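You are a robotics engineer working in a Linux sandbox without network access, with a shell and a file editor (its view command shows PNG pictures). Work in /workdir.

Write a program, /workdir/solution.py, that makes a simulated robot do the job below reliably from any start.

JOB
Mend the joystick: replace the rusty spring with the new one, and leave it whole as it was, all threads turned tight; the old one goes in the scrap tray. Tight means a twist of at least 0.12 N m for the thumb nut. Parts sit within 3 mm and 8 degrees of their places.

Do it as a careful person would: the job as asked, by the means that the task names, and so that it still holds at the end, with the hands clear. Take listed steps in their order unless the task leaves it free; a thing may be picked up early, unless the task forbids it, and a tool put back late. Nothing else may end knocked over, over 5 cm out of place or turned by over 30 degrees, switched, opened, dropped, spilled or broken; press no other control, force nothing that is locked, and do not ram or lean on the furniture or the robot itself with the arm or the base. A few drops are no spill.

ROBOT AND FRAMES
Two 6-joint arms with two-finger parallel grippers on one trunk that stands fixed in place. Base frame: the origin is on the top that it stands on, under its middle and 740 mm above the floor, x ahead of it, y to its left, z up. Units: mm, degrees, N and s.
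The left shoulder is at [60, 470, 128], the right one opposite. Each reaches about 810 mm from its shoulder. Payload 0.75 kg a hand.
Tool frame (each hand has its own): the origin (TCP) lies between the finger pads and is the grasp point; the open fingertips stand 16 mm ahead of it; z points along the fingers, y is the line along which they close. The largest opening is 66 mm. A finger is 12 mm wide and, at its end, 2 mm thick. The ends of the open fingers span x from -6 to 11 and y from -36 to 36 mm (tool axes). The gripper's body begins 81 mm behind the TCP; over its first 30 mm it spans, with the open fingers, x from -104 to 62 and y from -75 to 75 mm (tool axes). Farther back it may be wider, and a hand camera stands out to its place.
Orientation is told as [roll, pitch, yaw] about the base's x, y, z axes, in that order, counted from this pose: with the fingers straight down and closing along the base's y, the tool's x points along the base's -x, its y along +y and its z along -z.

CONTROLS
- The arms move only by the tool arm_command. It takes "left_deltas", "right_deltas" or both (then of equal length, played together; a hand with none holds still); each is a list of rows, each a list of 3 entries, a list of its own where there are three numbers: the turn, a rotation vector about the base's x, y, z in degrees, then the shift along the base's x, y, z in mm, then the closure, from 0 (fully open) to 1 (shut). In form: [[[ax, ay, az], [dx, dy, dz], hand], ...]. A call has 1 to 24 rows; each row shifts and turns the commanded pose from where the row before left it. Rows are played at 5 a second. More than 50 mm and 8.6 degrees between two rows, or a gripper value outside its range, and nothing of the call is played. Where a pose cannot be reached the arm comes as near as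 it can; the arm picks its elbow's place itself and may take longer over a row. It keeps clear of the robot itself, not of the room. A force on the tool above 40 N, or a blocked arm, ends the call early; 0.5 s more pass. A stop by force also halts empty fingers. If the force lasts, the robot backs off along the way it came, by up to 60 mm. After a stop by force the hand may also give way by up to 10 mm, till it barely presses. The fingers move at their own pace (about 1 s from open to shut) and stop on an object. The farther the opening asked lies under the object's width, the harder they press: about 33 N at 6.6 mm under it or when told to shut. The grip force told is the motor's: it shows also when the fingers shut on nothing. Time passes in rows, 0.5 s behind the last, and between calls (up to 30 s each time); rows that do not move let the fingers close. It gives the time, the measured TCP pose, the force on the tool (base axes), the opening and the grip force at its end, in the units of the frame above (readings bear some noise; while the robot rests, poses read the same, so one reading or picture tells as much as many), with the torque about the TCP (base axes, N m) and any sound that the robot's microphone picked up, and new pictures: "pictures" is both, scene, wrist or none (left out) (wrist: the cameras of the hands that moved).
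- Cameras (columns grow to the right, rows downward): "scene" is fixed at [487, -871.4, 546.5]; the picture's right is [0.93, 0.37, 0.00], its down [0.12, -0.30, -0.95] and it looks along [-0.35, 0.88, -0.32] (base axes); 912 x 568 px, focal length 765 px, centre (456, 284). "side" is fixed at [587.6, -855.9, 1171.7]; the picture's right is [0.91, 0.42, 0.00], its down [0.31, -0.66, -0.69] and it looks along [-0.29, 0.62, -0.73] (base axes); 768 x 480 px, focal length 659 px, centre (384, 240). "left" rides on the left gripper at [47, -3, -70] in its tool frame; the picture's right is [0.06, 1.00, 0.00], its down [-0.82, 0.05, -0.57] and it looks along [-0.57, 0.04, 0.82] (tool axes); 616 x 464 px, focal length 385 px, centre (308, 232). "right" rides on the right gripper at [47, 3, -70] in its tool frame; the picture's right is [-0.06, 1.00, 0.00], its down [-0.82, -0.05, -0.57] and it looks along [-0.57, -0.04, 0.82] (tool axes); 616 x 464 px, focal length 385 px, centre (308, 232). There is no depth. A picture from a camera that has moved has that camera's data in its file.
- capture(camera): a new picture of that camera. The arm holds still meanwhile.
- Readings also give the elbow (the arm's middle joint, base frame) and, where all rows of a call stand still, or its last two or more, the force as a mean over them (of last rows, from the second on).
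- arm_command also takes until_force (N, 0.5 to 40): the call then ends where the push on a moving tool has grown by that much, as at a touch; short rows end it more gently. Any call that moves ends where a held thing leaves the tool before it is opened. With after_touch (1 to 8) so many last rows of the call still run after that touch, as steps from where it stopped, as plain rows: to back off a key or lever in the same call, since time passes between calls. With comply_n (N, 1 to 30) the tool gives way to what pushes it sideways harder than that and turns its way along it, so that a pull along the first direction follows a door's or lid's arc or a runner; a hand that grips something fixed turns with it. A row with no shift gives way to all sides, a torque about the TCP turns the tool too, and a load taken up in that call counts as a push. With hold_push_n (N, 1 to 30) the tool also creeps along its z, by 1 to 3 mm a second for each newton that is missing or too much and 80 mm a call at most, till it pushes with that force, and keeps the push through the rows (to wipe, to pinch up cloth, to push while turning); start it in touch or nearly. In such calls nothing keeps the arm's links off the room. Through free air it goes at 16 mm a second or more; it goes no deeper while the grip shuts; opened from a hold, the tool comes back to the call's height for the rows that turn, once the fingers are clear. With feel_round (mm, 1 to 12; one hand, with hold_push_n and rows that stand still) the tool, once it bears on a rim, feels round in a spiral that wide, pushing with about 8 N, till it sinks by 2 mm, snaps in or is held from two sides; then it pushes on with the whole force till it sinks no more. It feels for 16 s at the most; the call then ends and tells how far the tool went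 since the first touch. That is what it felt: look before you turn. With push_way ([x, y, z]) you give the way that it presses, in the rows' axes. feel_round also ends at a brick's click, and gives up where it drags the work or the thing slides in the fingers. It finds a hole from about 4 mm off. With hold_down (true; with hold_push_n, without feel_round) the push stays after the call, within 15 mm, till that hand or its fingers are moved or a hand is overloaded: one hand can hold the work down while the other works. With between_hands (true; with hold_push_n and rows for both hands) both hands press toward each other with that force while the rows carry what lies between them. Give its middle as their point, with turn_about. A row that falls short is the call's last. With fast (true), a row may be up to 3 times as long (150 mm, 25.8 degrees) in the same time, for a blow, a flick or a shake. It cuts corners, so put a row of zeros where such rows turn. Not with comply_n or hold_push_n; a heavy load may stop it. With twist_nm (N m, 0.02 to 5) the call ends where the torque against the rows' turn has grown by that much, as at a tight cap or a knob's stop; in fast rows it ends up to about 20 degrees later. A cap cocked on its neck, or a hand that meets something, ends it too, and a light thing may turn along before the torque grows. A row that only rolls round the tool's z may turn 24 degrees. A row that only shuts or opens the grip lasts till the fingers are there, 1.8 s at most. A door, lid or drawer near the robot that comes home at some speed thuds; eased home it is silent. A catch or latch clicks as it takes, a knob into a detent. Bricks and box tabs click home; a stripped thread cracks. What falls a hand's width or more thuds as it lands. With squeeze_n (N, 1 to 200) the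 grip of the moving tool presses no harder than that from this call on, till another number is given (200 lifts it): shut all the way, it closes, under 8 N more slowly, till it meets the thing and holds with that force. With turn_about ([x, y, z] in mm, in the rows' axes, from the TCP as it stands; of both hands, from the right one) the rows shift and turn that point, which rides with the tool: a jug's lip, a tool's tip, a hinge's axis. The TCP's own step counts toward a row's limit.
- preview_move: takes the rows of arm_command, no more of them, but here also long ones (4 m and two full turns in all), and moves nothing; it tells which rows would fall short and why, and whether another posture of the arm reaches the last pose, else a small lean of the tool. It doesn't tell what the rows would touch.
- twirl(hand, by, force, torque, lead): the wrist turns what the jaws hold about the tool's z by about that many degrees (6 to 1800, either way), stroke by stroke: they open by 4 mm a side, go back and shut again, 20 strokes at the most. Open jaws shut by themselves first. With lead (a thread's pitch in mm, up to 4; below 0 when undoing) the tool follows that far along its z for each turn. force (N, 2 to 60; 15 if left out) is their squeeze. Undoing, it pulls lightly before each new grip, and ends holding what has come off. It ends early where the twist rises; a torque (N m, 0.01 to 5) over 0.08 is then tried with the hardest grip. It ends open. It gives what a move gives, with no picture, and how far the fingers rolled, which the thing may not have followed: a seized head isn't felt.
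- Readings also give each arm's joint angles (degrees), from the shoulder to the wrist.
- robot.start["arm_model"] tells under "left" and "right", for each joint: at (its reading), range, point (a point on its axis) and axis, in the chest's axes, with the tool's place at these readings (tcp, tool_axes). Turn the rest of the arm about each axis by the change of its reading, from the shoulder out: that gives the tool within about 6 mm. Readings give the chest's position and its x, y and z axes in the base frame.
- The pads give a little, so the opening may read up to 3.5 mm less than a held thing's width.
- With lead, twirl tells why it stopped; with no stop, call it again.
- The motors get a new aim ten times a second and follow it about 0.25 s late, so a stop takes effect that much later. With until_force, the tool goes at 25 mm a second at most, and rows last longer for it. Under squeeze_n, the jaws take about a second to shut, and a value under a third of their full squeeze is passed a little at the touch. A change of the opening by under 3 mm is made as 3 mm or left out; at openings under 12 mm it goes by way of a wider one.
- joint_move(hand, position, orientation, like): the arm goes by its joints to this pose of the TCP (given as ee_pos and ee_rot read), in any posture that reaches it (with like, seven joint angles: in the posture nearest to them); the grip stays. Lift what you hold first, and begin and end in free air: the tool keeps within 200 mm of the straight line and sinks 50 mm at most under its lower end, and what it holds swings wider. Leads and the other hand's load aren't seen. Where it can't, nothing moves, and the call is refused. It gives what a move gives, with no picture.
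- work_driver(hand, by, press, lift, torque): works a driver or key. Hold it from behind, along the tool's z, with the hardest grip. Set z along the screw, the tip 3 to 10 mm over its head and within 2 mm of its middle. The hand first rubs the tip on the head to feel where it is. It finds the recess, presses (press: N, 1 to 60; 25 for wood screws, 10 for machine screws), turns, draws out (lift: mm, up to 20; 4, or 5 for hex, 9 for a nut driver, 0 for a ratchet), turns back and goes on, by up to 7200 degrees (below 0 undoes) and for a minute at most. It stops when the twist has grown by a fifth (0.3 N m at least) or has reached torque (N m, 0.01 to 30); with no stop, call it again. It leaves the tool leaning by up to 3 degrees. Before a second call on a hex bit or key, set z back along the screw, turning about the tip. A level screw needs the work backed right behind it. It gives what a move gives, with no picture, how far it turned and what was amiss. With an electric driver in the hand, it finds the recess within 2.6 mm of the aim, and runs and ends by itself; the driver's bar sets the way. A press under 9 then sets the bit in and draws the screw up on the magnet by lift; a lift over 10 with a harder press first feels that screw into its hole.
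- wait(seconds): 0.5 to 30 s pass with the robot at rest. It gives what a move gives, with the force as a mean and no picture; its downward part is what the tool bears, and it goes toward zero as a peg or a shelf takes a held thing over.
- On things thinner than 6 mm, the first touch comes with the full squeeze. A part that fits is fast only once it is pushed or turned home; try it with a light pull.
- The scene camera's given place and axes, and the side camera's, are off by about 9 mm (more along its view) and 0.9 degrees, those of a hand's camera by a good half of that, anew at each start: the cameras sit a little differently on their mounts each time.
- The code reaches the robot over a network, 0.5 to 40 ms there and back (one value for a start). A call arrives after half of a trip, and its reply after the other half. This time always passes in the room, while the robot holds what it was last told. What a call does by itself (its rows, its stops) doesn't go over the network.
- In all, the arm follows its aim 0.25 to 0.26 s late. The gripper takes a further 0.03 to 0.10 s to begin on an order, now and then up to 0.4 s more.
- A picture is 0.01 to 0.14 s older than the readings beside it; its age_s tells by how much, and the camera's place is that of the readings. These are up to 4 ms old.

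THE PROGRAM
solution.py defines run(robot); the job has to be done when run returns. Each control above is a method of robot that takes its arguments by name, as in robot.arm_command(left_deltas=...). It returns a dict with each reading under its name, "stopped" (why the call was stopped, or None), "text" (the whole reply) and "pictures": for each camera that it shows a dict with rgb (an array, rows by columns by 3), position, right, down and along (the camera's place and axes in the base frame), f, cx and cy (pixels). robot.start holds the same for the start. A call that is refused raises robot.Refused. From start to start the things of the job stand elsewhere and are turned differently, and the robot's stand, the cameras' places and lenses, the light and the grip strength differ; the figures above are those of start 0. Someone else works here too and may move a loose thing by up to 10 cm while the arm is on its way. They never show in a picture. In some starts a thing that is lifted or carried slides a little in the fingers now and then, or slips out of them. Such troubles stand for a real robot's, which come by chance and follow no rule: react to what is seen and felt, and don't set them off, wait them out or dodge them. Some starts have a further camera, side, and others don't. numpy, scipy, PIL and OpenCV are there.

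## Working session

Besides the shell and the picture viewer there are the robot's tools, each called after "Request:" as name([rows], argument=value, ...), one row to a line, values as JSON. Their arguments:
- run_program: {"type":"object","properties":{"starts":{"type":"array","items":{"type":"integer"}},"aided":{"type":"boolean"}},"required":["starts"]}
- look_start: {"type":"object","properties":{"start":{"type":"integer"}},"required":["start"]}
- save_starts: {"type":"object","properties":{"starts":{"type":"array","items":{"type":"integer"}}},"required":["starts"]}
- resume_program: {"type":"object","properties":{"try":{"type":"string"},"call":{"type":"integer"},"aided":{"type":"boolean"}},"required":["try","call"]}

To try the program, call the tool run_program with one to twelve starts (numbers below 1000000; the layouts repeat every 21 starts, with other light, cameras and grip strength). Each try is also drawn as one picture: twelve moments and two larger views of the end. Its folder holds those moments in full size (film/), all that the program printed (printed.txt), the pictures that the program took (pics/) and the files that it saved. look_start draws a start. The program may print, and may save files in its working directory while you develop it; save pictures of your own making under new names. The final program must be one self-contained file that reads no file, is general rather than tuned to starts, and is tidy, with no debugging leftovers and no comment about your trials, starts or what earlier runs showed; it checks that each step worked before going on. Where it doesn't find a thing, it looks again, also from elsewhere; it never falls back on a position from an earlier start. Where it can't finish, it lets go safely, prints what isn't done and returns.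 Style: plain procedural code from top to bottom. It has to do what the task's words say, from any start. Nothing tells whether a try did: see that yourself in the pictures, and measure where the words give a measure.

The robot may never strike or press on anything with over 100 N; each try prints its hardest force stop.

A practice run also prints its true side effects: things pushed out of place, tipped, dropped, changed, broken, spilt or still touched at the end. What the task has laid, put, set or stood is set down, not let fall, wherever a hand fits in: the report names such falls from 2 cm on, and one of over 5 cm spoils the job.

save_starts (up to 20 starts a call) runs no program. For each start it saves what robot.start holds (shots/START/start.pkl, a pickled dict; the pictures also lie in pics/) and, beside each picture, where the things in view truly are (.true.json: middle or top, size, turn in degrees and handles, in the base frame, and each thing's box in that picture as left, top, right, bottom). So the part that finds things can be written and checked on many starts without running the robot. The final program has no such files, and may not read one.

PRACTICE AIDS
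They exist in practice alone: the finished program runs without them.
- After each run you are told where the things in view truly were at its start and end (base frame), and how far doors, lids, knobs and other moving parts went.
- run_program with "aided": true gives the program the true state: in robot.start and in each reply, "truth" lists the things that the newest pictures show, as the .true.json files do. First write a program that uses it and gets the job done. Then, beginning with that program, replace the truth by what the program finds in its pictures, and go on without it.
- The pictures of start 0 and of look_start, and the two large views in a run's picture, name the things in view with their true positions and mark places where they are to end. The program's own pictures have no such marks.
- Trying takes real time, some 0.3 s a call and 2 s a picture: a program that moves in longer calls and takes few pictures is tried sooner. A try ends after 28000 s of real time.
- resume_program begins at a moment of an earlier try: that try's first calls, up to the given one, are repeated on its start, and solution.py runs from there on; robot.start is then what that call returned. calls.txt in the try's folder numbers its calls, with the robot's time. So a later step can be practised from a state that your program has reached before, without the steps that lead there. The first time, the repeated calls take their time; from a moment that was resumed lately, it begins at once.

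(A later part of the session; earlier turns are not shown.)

View /workdir/tmp/m0.png

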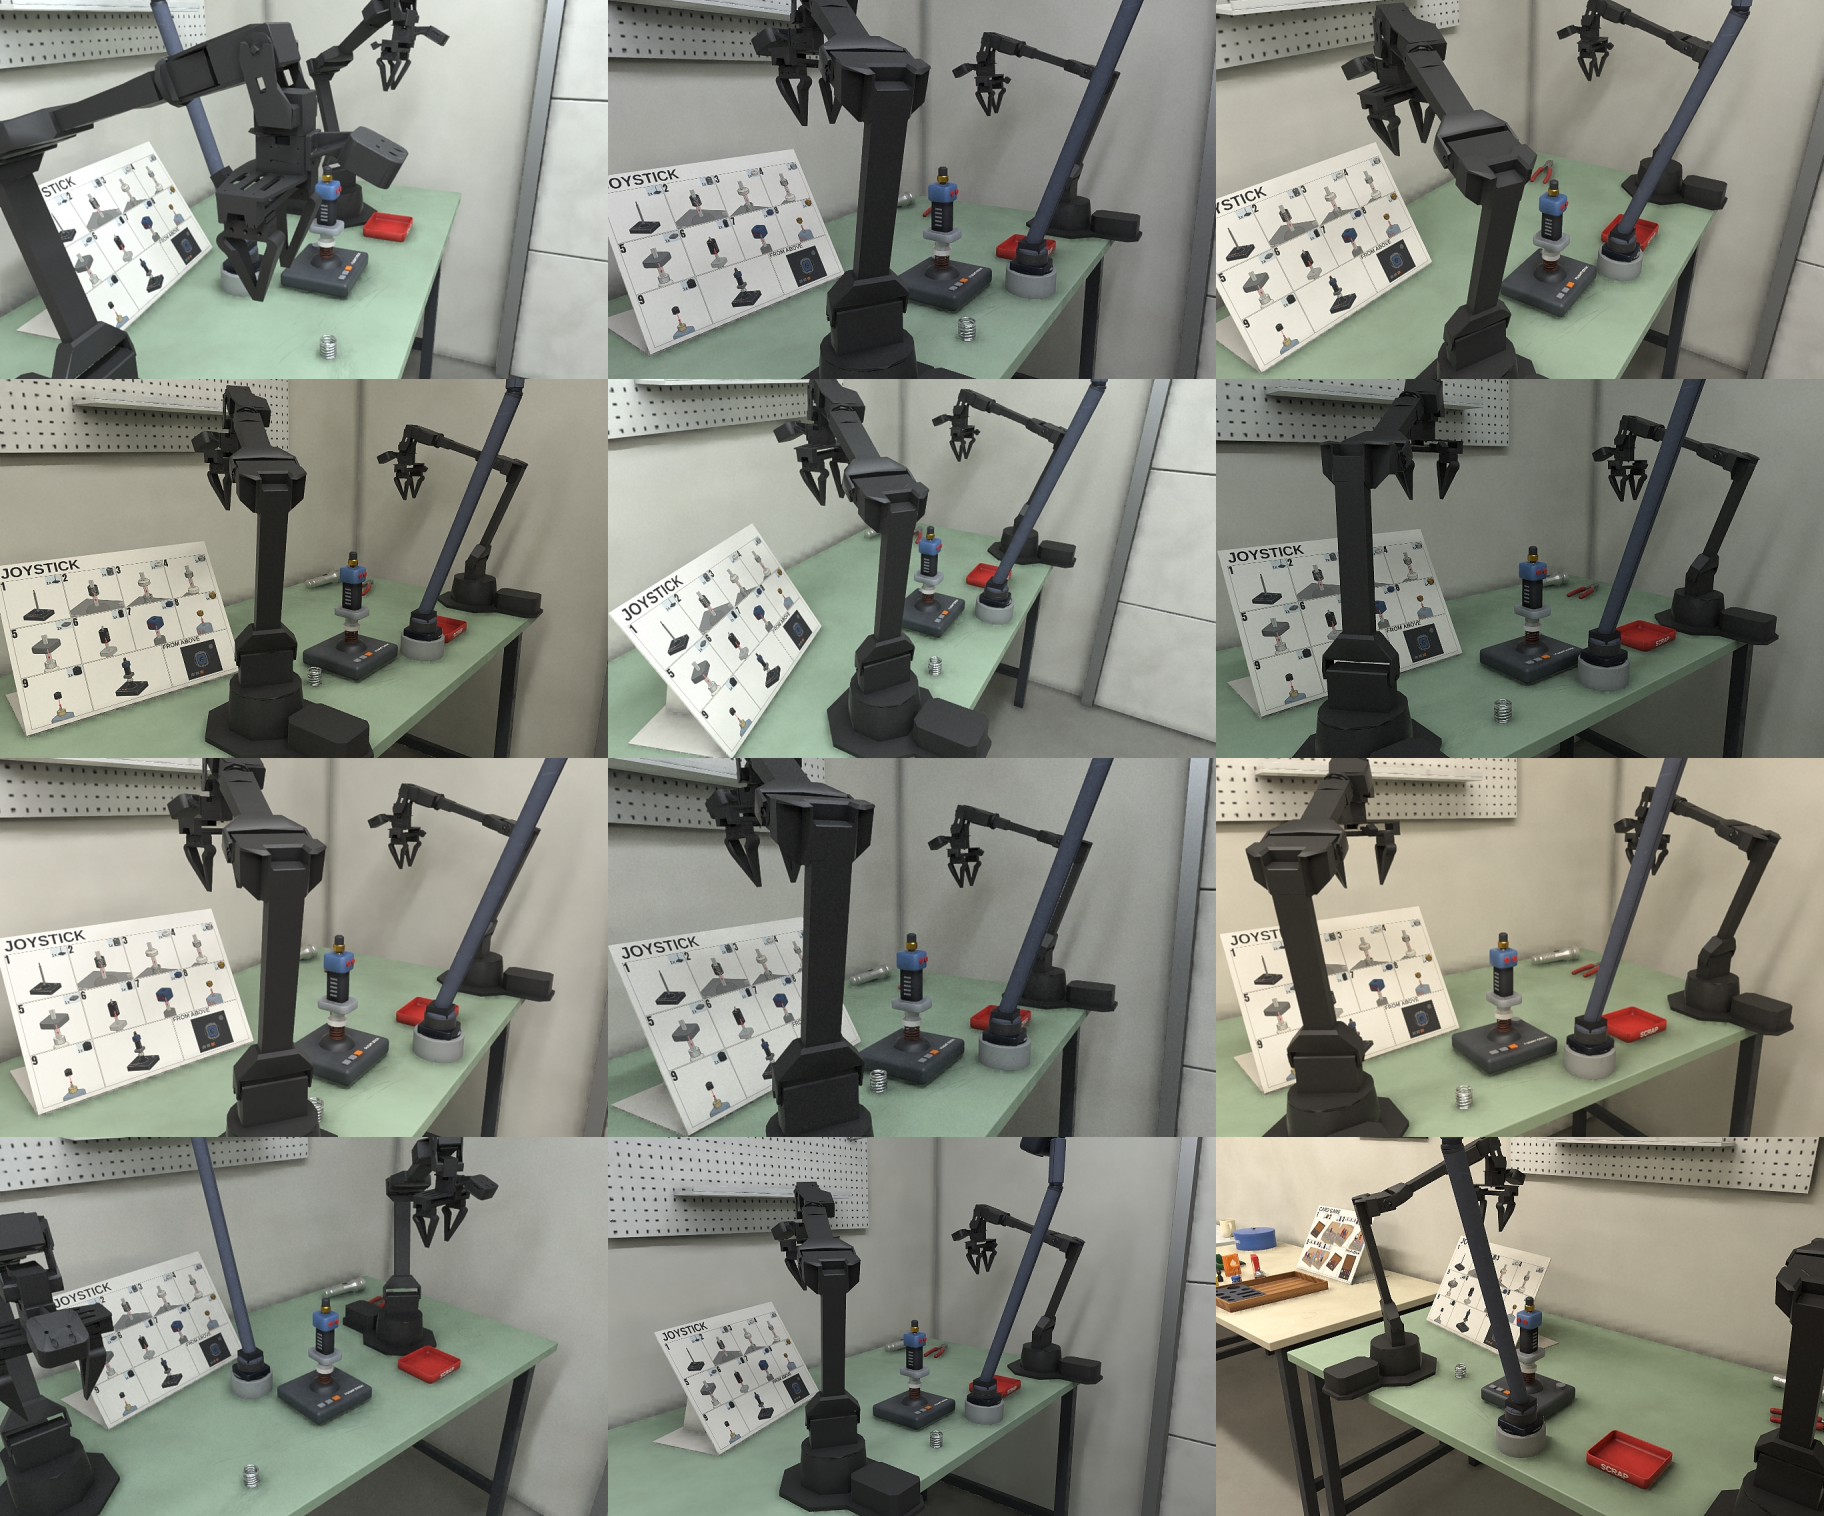

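View /workdir/tmp/m1.png

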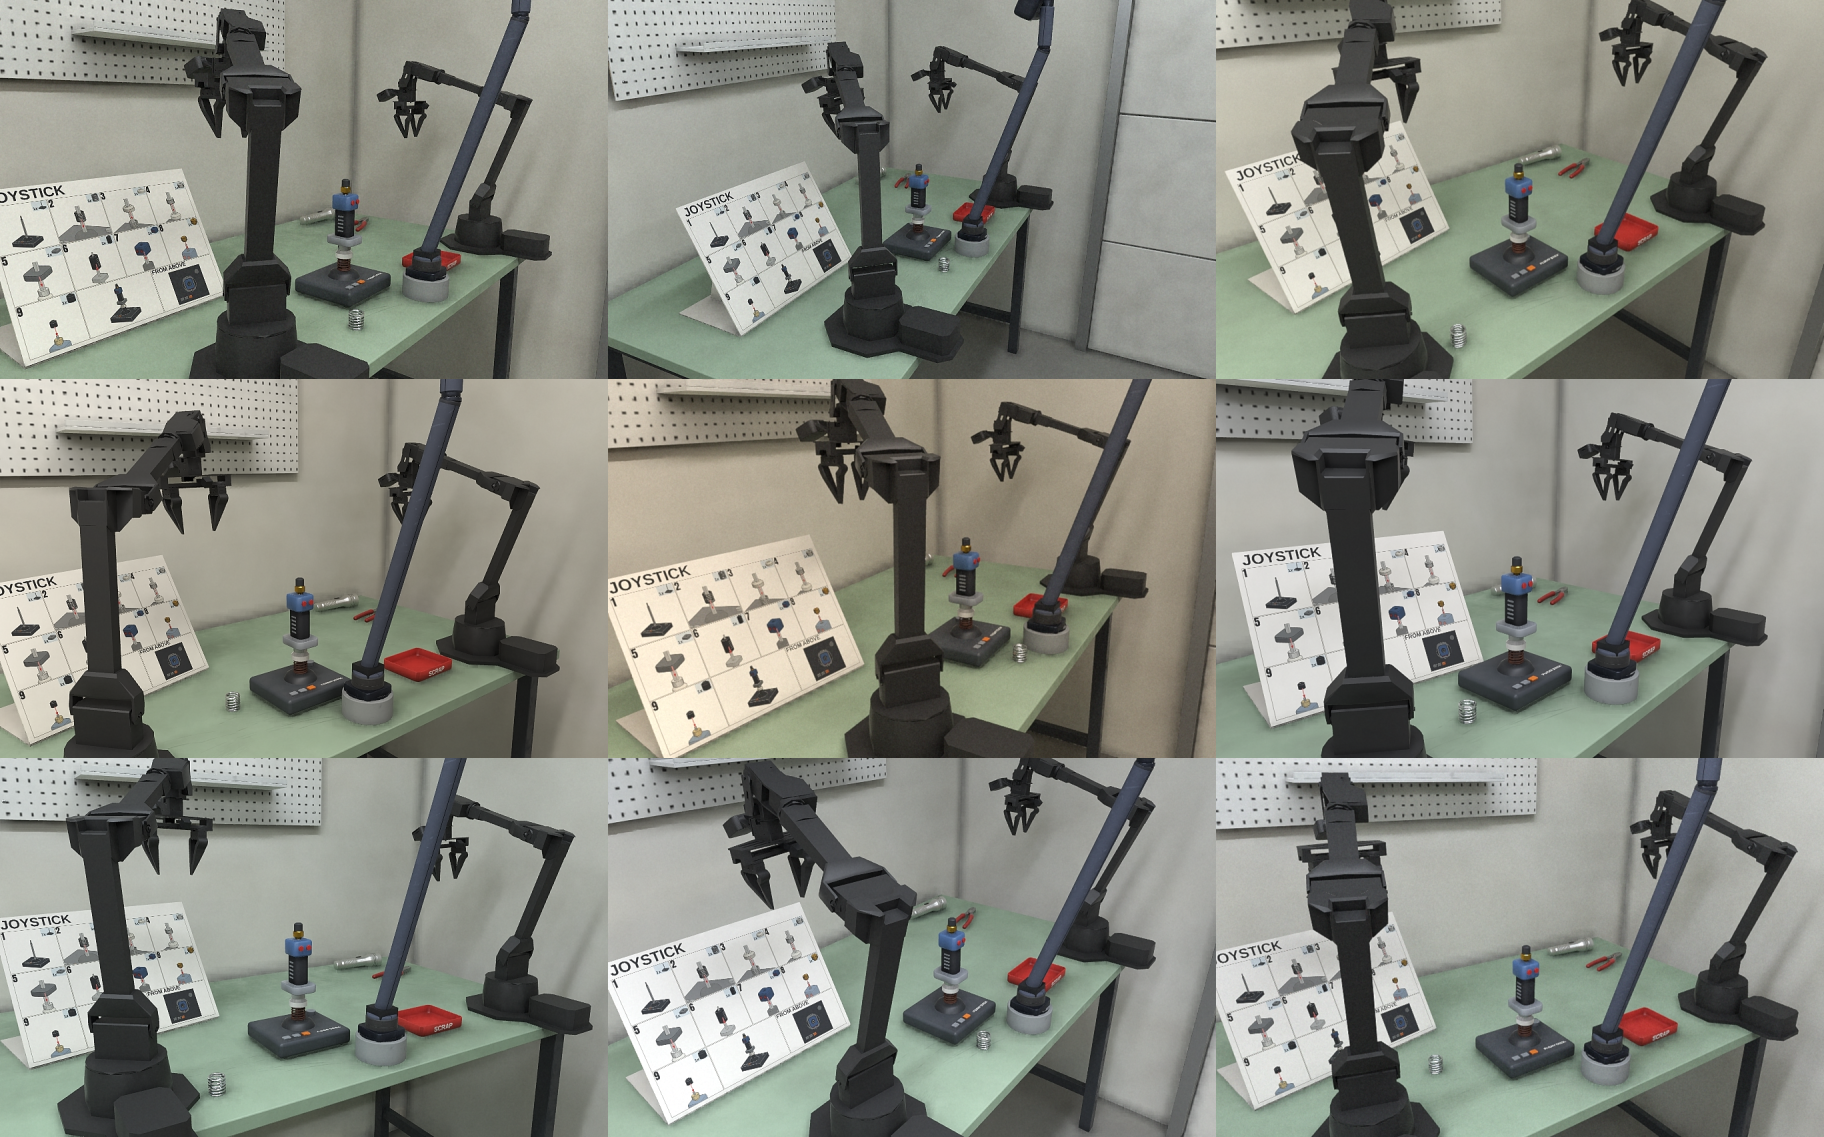

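```bash
cd /workdir; python3 -c "
import json
for s in range(21):
    th={}
    for c in ['scene','side','left','right']:
        for x in json.load(open(f'shots/{s}/pics/000_{c}.true.json'))['things']: th[x['name']]=x
    print(s, [(n[:9],th[n].get('centre'),th[n]['yaw']) for n in ['new spring','joystick base','scrap tray','joystick leaflet','pliers','torch'] if n in th])
    if s==1:
        for n in th: print('   ',th[n])
"
python3 -c "
import cv2, numpy as np
a=cv2.imread('shots/6/pics/000_scene.png')[220:540,0:400]
b=cv2.imread('shots/18/pics/000_scene.png')[220:480,340:540]
cv2.imwrite('tmp/a.png',cv2.resize(a,None,fx=3.5,fy=3.5,interpolation=cv2.INTER_CUBIC))
cv2.imwrite('tmp/b.png',cv2.resize(b,None,fx=4,fy=4,interpolation=cv2.INTER_CUBIC))
"
```

```text
0 [('new sprin', [247.0, -160.0, 15.0], 172.0), ('scrap tra', [220.0, 400.0, 13.0], 90.0)]
1 [('new sprin', [22.0, 248.0, 15.0], -38.0), ('joystick ', [150.0, 100.0, 123.0], -90.0), ('joystick ', [484.0, 341.0, 133.0], -96.0), ('pliers', [453.0, -443.0, 8.0], -75.0), ('torch', [600.0, -400.0, 22.0], -100.0)]
    {'name': 'new spring', 'centre': [22.0, 248.0, 15.0], 'size': [30.0, 30.0, 30.0], 'yaw': -38.0, 'tilt': 0, 'foot_top_z': [0.0, 30.0]}
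    {'name': 'spring cup', 'centre': [150.0, 100.0, 88.0], 'size': [38.0, 38.0, 16.0], 'yaw': -90.0, 'tilt': 0, 'foot_top_z': [80.0, 96.0]}
    {'name': 'spacer collar', 'centre': [150.0, 100.0, 104.0], 'size': [28.0, 28.0, 16.0], 'yaw': -90.0, 'tilt': 0, 'foot_top_z': [96.0, 112.0]}
    {'name': 'hand rest', 'centre': [150.0, 100.0, 120.0], 'size': [56.0, 68.0, 16.0], 'yaw': -90.0, 'tilt': 0, 'foot_top_z': [112.0, 128.0]}
    {'name': 'rubber grip', 'centre': [150.0, 100.0, 158.0], 'size': [32.0, 40.0, 60.0], 'yaw': -90.0, 'tilt': 0, 'foot_top_z': [128.0, 188.0]}
    {'name': 'stick head', 'centre': [148.0, 100.0, 204.0], 'size': [44.0, 51.0, 32.0], 'yaw': -90.0, 'tilt': 0, 'foot_top_z': [188.0, 220.0]}
    {'name': 'thumb nut', 'centre': [150.0, 100.0, 229.0], 'size': [21.0, 21.0, 16.0], 'yaw': -90.0, 'tilt': 0, 'foot_top_z': [221.0, 237.0]}
    {'name': 'end cap', 'centre': [150.0, 100.0, 246.0], 'size': [18.0, 18.0, 16.0], 'yaw': -90.0, 'tilt': 0, 'foot_top_z': [238.0, 254.0]}
    {'name': 'rusty spring', 'centre': [150.0, 100.0, 65.0], 'size': [30.0, 30.0, 30.0], 'yaw': -90.0, 'tilt': 0, 'foot_top_z': [50.0, 80.0]}
    {'name': 'scrap', 'top': [80.0, -200.0, 4.0], 'size': [124.0, 104.0], 'yaw': -90.0}
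    {'name': 'pliers', 'centre': [453.0, -443.0, 8.0], 'size': [173.0, 40.0, 16.0], 'yaw': -75.0, 'tilt': 1, 'foot_top_z': [-2.0, 17.0], 'handles': [[450.0, -402.0, 7.0]], 'box': [282, 161, 431, 221]}
    {'name': 'joystick leaflet', 'centre': [484.0, 341.0, 133.0], 'size': [420.0, 193.0, 265.0], 'yaw': -96.0, 'tilt': 0, 'foot_top_z': [0.0, 265.0]}
    {'name': 'torch', 'centre': [600.0, -400.0, 22.0], 'size': [167.0, 44.0, 44.0], 'yaw': -100.0, 'tilt': 0, 'foot_top_z': [0.0, 44.0], 'handles': [[603.0, -377.0, 18.0]], 'box': [314, 273, 443, 318]}
    {'name': 'joystick base', 'centre': [150.0, 100.0, 123.0], 'size': [170.0, 150.0, 247.0], 'yaw': -90.0, 'tilt': 0, 'foot_top_z': [0.0, 247.0]}
2 [('new sprin', [135.0, 337.0, 15.0], -89.0), ('joystick ', [100.0, 150.0, 123.0], -90.0), ('joystick ', [480.0, 418.0, 133.0], -93.0), ('pliers', [403.0, -393.0, 8.0], -75.0), ('torch', [550.0, -350.0, 22.0], -100.0)]
3 [('new sprin', [97.0, 287.0, 15.0], -51.0), ('joystick ', [100.0, 150.0, 123.0], -90.0), ('joystick ', [389.0, 527.0, 133.0], -102.0), ('pliers', [403.0, -393.0, 8.0], -75.0), ('torch', [550.0, -350.0, 22.0], -100.0)]
4 [('new sprin', [36.0, 299.0, 15.0], -126.0), ('joystick ', [150.0, 100.0, 123.0], -90.0), ('joystick ', [387.0, 506.0, 133.0], -72.0), ('pliers', [453.0, -443.0, 8.0], -75.0), ('torch', [600.0, -400.0, 22.0], -100.0)]
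5 [('new sprin', [14.0, 248.0, 15.0], -48.0), ('joystick ', [150.0, 50.0, 123.0], -90.0), ('scrap tra', [80.0, -250.0, 13.0], -90.0), ('joystick ', [383.0, 339.0, 133.0], -89.0), ('pliers', [453.0, -493.0, 8.0], -75.0), ('torch', [600.0, -450.0, 22.0], -100.0)]
6 [('new sprin', [78.0, 340.0, 15.0], 112.0), ('joystick ', [150.0, 150.0, 123.0], -90.0), ('joystick ', [480.0, 362.0, 133.0], -105.0), ('pliers', [453.0, -393.0, 8.0], -75.0), ('torch', [600.0, -350.0, 22.0], -100.0)]
7 [('new sprin', [143.0, 226.0, 15.0], 92.0), ('joystick ', [150.0, 100.0, 123.0], -90.0), ('joystick ', [390.0, 277.0, 133.0], -89.0), ('pliers', [453.0, -443.0, 8.0], -75.0), ('torch', [600.0, -400.0, 22.0], -100.0)]
8 [('new sprin', [21.0, 267.0, 15.0], -41.0), ('joystick ', [150.0, 100.0, 123.0], -90.0), ('joystick ', [370.0, 342.0, 133.0], -83.0), ('pliers', [453.0, -443.0, 8.0], -75.0), ('torch', [600.0, -400.0, 22.0], -100.0)]
9 [('new sprin', [265.0, -185.0, 15.0], 167.0), ('joystick ', [150.0, 100.0, 123.0], 90.0), ('scrap tra', [220.0, 400.0, 13.0], 90.0)]
10 [('new sprin', [-2.0, 213.0, 15.0], -1.0), ('joystick ', [150.0, 100.0, 123.0], -90.0), ('joystick ', [490.0, 379.0, 133.0], -73.0), ('pliers', [453.0, -443.0, 8.0], -75.0), ('torch', [600.0, -400.0, 22.0], -100.0)]
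11 [('new sprin', [139.0, 313.0, 15.0], 41.0), ('joystick ', [150.0, 100.0, 123.0], -90.0), ('joystick ', [416.0, 468.0, 133.0], -99.0), ('pliers', [453.0, -443.0, 8.0], -75.0), ('torch', [600.0, -400.0, 22.0], -100.0)]
12 [('new sprin', [22.0, 242.0, 15.0], -6.0), ('joystick ', [150.0, 100.0, 123.0], -90.0), ('joystick ', [425.0, 496.0, 133.0], -91.0), ('pliers', [453.0, -443.0, 8.0], -75.0), ('torch', [600.0, -400.0, 22.0], -100.0)]
13 [('new sprin', [25.0, 151.0, 15.0], 126.0), ('joystick ', [150.0, 50.0, 123.0], -90.0), ('scrap tra', [80.0, -250.0, 13.0], -90.0), ('joystick ', [380.0, 416.0, 133.0], -92.0), ('pliers', [453.0, -493.0, 8.0], -75.0), ('torch', [600.0, -450.0, 22.0], -100.0)]
14 [('new sprin', [50.0, 335.0, 15.0], -113.0), ('joystick ', [150.0, 100.0, 123.0], -90.0), ('joystick ', [457.0, 339.0, 133.0], -79.0), ('pliers', [453.0, -443.0, 8.0], -75.0), ('torch', [600.0, -400.0, 22.0], -100.0)]
15 [('new sprin', [180.0, 198.0, 15.0], -91.0), ('joystick ', [150.0, 50.0, 123.0], -90.0), ('scrap tra', [80.0, -250.0, 13.0], -90.0), ('joystick ', [427.0, 370.0, 133.0], -74.0), ('pliers', [453.0, -493.0, 8.0], -75.0), ('torch', [600.0, -450.0, 22.0], -100.0)]
16 [('new sprin', [23.0, 99.0, 15.0], 114.0), ('joystick ', [150.0, 100.0, 123.0], -90.0), ('joystick ', [419.0, 481.0, 133.0], -98.0), ('pliers', [453.0, -443.0, 8.0], -75.0), ('torch', [600.0, -400.0, 22.0], -100.0)]
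17 [('new sprin', [126.0, 249.0, 15.0], -22.0), ('joystick ', [150.0, 100.0, 123.0], -90.0), ('joystick ', [398.0, 259.0, 133.0], -99.0), ('pliers', [453.0, -443.0, 8.0], -75.0), ('torch', [600.0, -400.0, 22.0], -100.0)]
18 [('new sprin', [23.0, 336.0, 15.0], -165.0), ('joystick ', [150.0, 100.0, 123.0], -90.0), ('joystick ', [418.0, 413.0, 133.0], -78.0), ('pliers', [453.0, -443.0, 8.0], -75.0), ('torch', [600.0, -400.0, 22.0], -100.0)]
19 [('new sprin', [33.0, 142.0, 15.0], 7.0), ('joystick ', [423.0, 465.0, 133.0], -94.0), ('pliers', [453.0, -443.0, 8.0], -75.0), ('torch', [600.0, -400.0, 22.0], -100.0)]
20 [('new sprin', [196.0, 292.0, 15.0], -113.0), ('joystick ', [397.0, 443.0, 133.0], -76.0), ('pliers', [453.0, -443.0, 8.0], -75.0), ('torch', [600.0, -400.0, 22.0], -100.0)]
```

View /workdir/tmp/a.png

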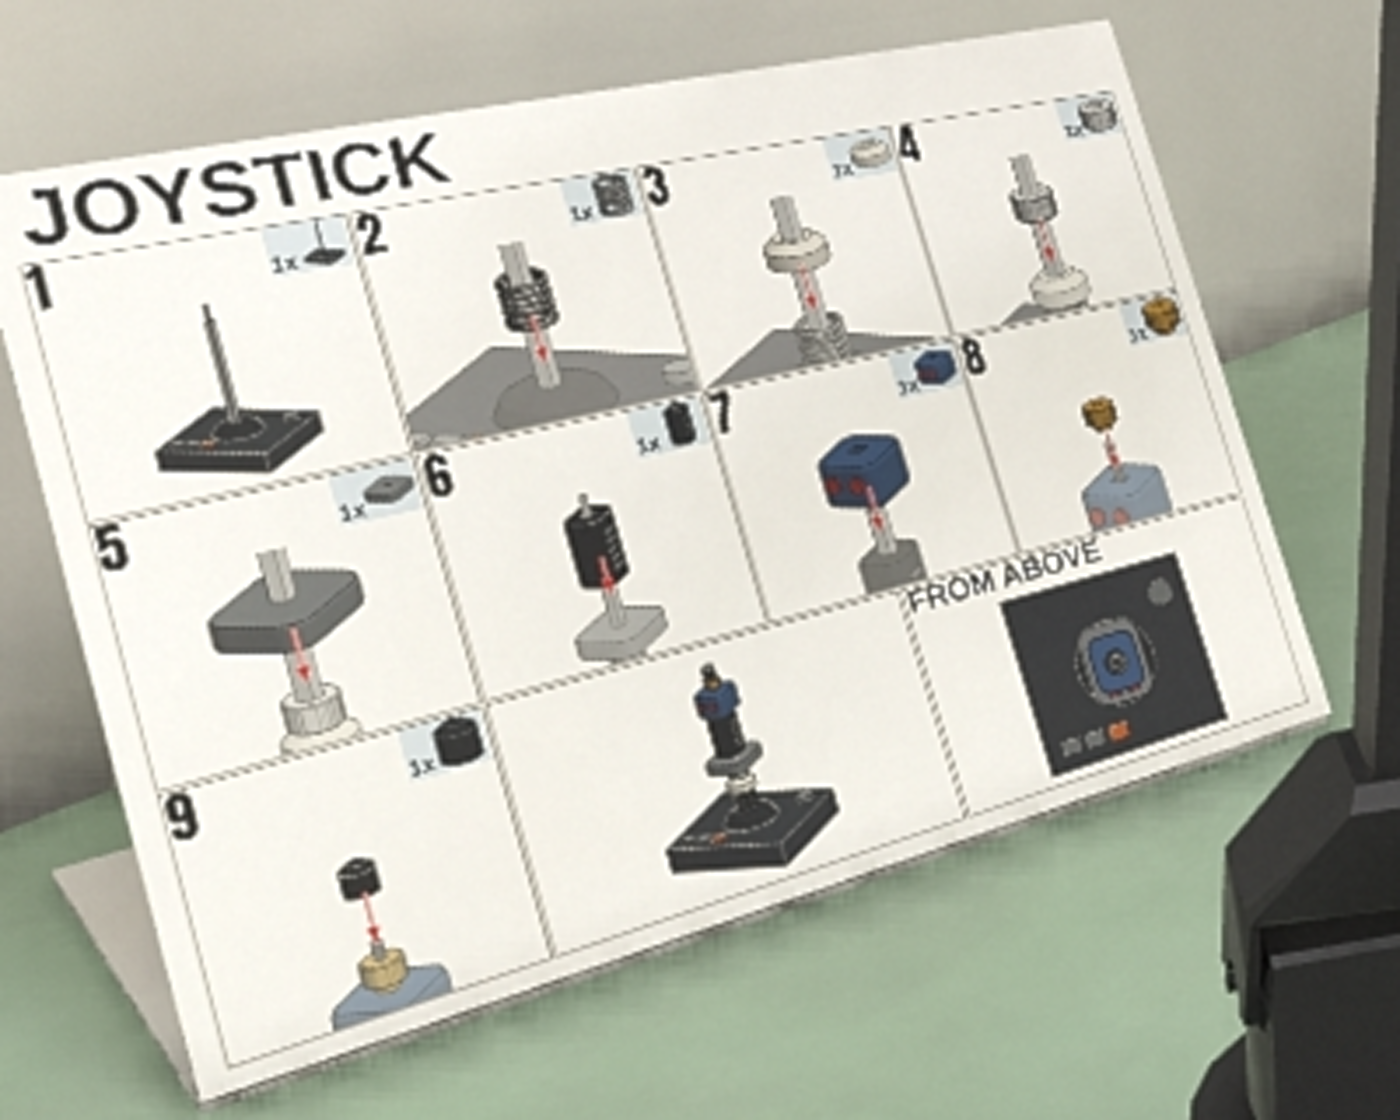

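View /workdir/tmp/b.png

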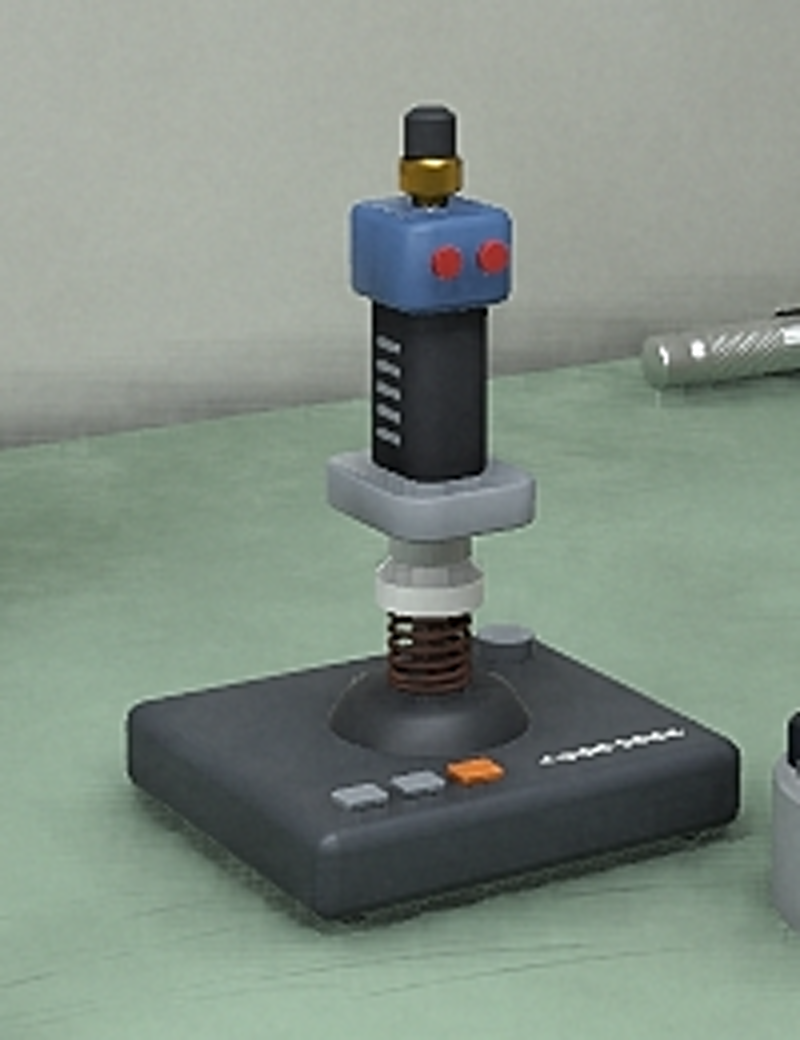

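```bash
cd /workdir
cat > solution.py <<'EOF'
import numpy as np, pickle, os, time
from scipy.spatial.transform import Rotation as Rot
R0=np.diag([-1.,1,-1])
def pose(r,h):
    return np.array(r[h+'_ee_pos']), Rot.from_euler('xyz',r[h+'_ee_rot'],degrees=True).as_matrix()@R0
def run(robot):
    print(os.getcwd(), [m for m in dir(robot) if not m.startswith('_')])
    st=robot.start
    log=[]
    p,R=pose(st,'left')
    cmd=[p.copy(),R.copy()]
    def go(p,R,g=0,step=30,pics='none',extra=0,**kw):
        dp=np.array(p)-cmd[0]; rv=Rot.from_matrix(R@cmd[1].T).as_rotvec(degrees=True)
        n=max(1,int(np.ceil(max(np.linalg.norm(dp)/step,np.linalg.norm(rv)/8))))
        rows=[[(rv/n).tolist(),(dp/n).tolist(),g]]*n+[[[0,0,0],[0,0,0],g]]*extra
        t=time.time()
        r=robot.arm_command(left_deltas=rows,pictures=pics,**kw)
        cmd[0]=np.array(p,float);cmd[1]=R
        q,Q=pose(r,'left')
        print('t',r['time_s'],'real %.2f'%(time.time()-t),'cmd',np.round(p,1),'err',(q-p).round(1),Rot.from_matrix(Q@R.T).as_rotvec(degrees=True).round(1),'F',r['left_ft_force'],r['left_ft_torque'],r['left_joint angles'],r['stopped'])
        log.append(r)
        return r
    def ori(yaw,pitch=0,roll=0):
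        return Rot.from_euler('z',yaw,degrees=True).as_matrix()@Rot.from_euler('y',-pitch,degrees=True).as_matrix()@R0@Rot.from_euler('z',roll,degrees=True).as_matrix()
    r=go([150,100,330],ori(-90),pics='both')
    print(r['text'])
    go([150,100,330],ori(-90),extra=3)
    go([150,100,290],ori(-90),pics='wrist')
    for i in range(8): go([150+i+1,100,290],ori(-90))
    for i in range(10): go([157-i,100,290],ori(-90))
    for i in range(8): go([148,101+i,290],ori(-90))
    for i in range(10): go([148,107-i,290],ori(-90))
    for i in range(8): go([148,98,291+i],ori(-90))
    for i in range(10): go([148,98,297-i],ori(-90))
    go([150,100,300],ori(-90),g=1,pics='wrist',extra=5)
    go([150,100,300],ori(0),g=0.5,pics='wrist')
    go([150,100,300],ori(90),g=0,pics='wrist')
    go([150,160,300],ori(90),g=0,pics='wrist')
    go([150,160,300],ori(90,-30),g=0,pics='both')
    go([150,160,280],ori(90,-55),g=0,pics='both')
    go([150,160,300],ori(90,0),g=0)
    go([150,160,300],ori(-80,0),g=0)
    go([150,160,280],ori(-90,55),g=0,pics='both')
    pickle.dump(log,open('log.pkl','wb'))
EOF
```

```text
(no output)
```

Request:
run_program(starts=[1], aided=true)

```text
start 1: the program ran to its end; ended at 66 s after 66 calls; force stops 0; side effects: none; picture: runs/003_start1/film.png
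truly, at the start (base frame, mm): new spring middle [22.0, 248.0, 15.0], turned -38.0 degrees; spring cup middle [150.0, 100.0, 88.0], turned -90.0 degrees; spacer collar middle [150.0, 100.0, 104.0], turned -90.0 degrees; hand rest middle [150.0, 100.0, 120.0], turned -90.0 degrees; rubber grip middle [150.0, 100.0, 158.0], turned -90.0 degrees; stick head middle [148.0, 100.0, 204.0], turned -90.0 degrees; thumb nut middle [150.0, 100.0, 229.0], turned -90.0 degrees; end cap middle [150.0, 100.0, 246.0], turned -90.0 degrees; rusty spring middle [150.0, 100.0, 65.0], turned -90.0 degrees; scrap top [80.0, -200.0, 4.0], turned -90.0 degrees; pliers middle [453.0, -443.0, 8.0], turned -75.0 degrees; joystick leaflet middle [484.0, 341.0, 133.0], turned -96.0 degrees; torch middle [600.0, -400.0, 22.0], turned -100.0 degrees; joystick base middle [150.0, 100.0, 123.0], turned -90.0 degrees
truly, at the end (base frame, mm): new spring middle [22.0, 248.0, 15.0], turned -38.0 degrees; spring cup middle [150.0, 100.0, 88.0], turned -90.0 degrees; spacer collar middle [150.0, 100.0, 104.0], turned -90.0 degrees; hand rest middle [150.0, 100.0, 120.0], turned -90.0 degrees; rubber grip middle [150.0, 100.0, 158.0], turned -90.0 degrees; stick head middle [148.0, 100.0, 204.0], turned -90.0 degrees; thumb nut middle [150.0, 100.0, 229.0], turned -90.0 degrees; end cap middle [150.0, 100.0, 246.0], turned -90.0 degrees; rusty spring middle [150.0, 100.0, 65.0], turned -90.0 degrees; scrap top [80.0, -200.0, 4.0], turned -90.0 degrees; joystick base middle [150.0, 100.0, 123.0], turned -90.0 degrees; pliers middle [453.0, -443.0, 8.0], turned -75.0 degrees; joystick leaflet middle [484.0, 341.0, 133.0], turned -96.0 degrees; torch middle [600.0, -400.0, 22.0], turned -100.0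 degrees
94] err [ 1.1 -0.4  0. ] [0.2 0.6 0. ] F [1.3, -2.6, 5.5] [0.11, 0.0, -0.13] [76.3, 6.6, 0.0, 69.0, 0.5, 104.7, -13.6] None
t 42.1 real 0.40 cmd [148  98 293] err [ 1.2 -0.7 -0.9] [0.3 0.6 0. ] F [1.4, -4.9, 4.8] [0.08, 0.01, -0.04] [76.3, 6.6, 0.0, 69.4, 0.5, 104.5, -13.6] None
t 42.8 real 0.40 cmd [148  98 292] err [ 1.3 -0.8 -2. ] [0.4 0.6 0. ] F [0.5, -6.0, 5.0] [0.11, -0.01, -0.04] [76.3, 6.6, 0.0, 69.8, 0.5, 104.2, -13.6] None
t 43.6 real 0.40 cmd [148  98 291] err [ 1.1 -0.7 -1.7] [0.4 0.6 0. ] F [1.8, -5.3, 5.8] [0.08, -0.02, -0.02] [76.3, 6.6, 0.0, 70.0, 0.5, 104.0, -13.6] None
t 44.3 real 0.38 cmd [148  98 290] err [ 1.3 -1.  -2.8] [0.5 0.7 0. ] F [1.4, -6.0, 4.5] [0.09, 0.02, -0.01] [76.3, 6.6, 0.0, 70.4, 0.5, 103.7, -13.6] None
t 45.1 real 0.37 cmd [148  98 289] err [ 1.1 -1.1 -3.3] [0.6 0.7 0. ] F [2.6, -6.9, 5.2] [0.12, 0.02, -0.08] [76.3, 6.6, 0.0, 70.6, 0.5, 103.5, -13.6] None
t 45.8 real 0.53 cmd [148  98 288] err [ 1.2 -1.3 -2.6] [0.5 0.7 0. ] F [2.0, -6.9, 5.4] [0.07, -0.02, -0.05] [76.3, 6.6, 0.0, 70.7, 0.5, 103.4, -13.6] None
t 47.6 real 1.17 cmd [150 100 300] err [-1.8  0.4 -6.1] [1.  0.8 0. ] F [-2.1, 5.8, -5.8] [-0.11, 0.02, 0.0] [76.3, 6.6, 0.0, 69.1, 0.5, 105.6, -13.6] None
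t 50.6 real 1.81 cmd [150 100 300] err [ 0.6  0.  -5.7] [ 1.  -0.4  0. ] F [-1.1, 3.2, -1.5] [0.02, 0.03, -0.08] [76.5, 6.6, 0.0, 69.0, -0.6, 105.4, 76.3] None
t 53.6 real 1.92 cmd [150 100 300] err [-0.6  0.5 -4. ] [ 1.7 -0.1 -0.5] F [-2.0, 8.0, -6.3] [0.0, -0.03, -0.11] [76.6, 7.1, 0.0, 68.0, -0.5, 106.5, 166.0] None
t 54.8 real 0.87 cmd [150 160 300] err [-0.7 -3.1 -4.5] [ 1.7 -0.  -0.1] F [1.4, -8.6, 4.4] [-0.05, 0.03, 0.03] [74.3, -4.0, 0.0, 81.8, -0.5, 103.8, 164.1] None
t 56.1 real 1.32 cmd [150 160 300] err [-1.3 -1.  -1.8] [ 2.2 -0.3  0.3] F [0.5, -5.3, 4.5] [0.06, -0.01, 0.1] [68.2, -22.9, 0.0, 103.8, 10.1, 73.0, 157.6] None
t 57.5 real 1.32 cmd [150 160 280] err [-1.1 -0.4 -1.4] [ 1.9 -0.1 -0. ] F [0.6, -5.5, 3.6] [0.1, 0.03, 0.04] [59.4, -35.4, 0.0, 127.1, 35.2, 45.1, 133.9] None
t 59.5 real 0.95 cmd [150 160 300] err [-0.5  1.5 -2.8] [ 1.5 -0.2 -0.1] F [-2.2, 6.5, -6.7] [-0.03, 0.08, -0.1] [74.2, -5.1, 0.0, 82.6, -0.6, 103.8, 163.9] None
t 64.4 real 2.55 cmd [150 160 300] err [-0.5 -1.4 -2.8] [0.6 0.7 0.3] F [-0.4, -4.7, 2.4] [0.06, 0.02, 0.12] [73.6, -4.9, 0.0, 82.4, 0.6, 103.3, -6.0] None
t 66.4 real 1.76 cmd [150 160 280] err [-0.9 -0.4 -2.3] [ 0.7  0.4 -0.9] F [2.3, -4.6, 3.6] [0.09, 0.06, 0.0] [58.0, -35.3, 0.0, 127.7, 38.6, 45.3, -49.8] None
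```

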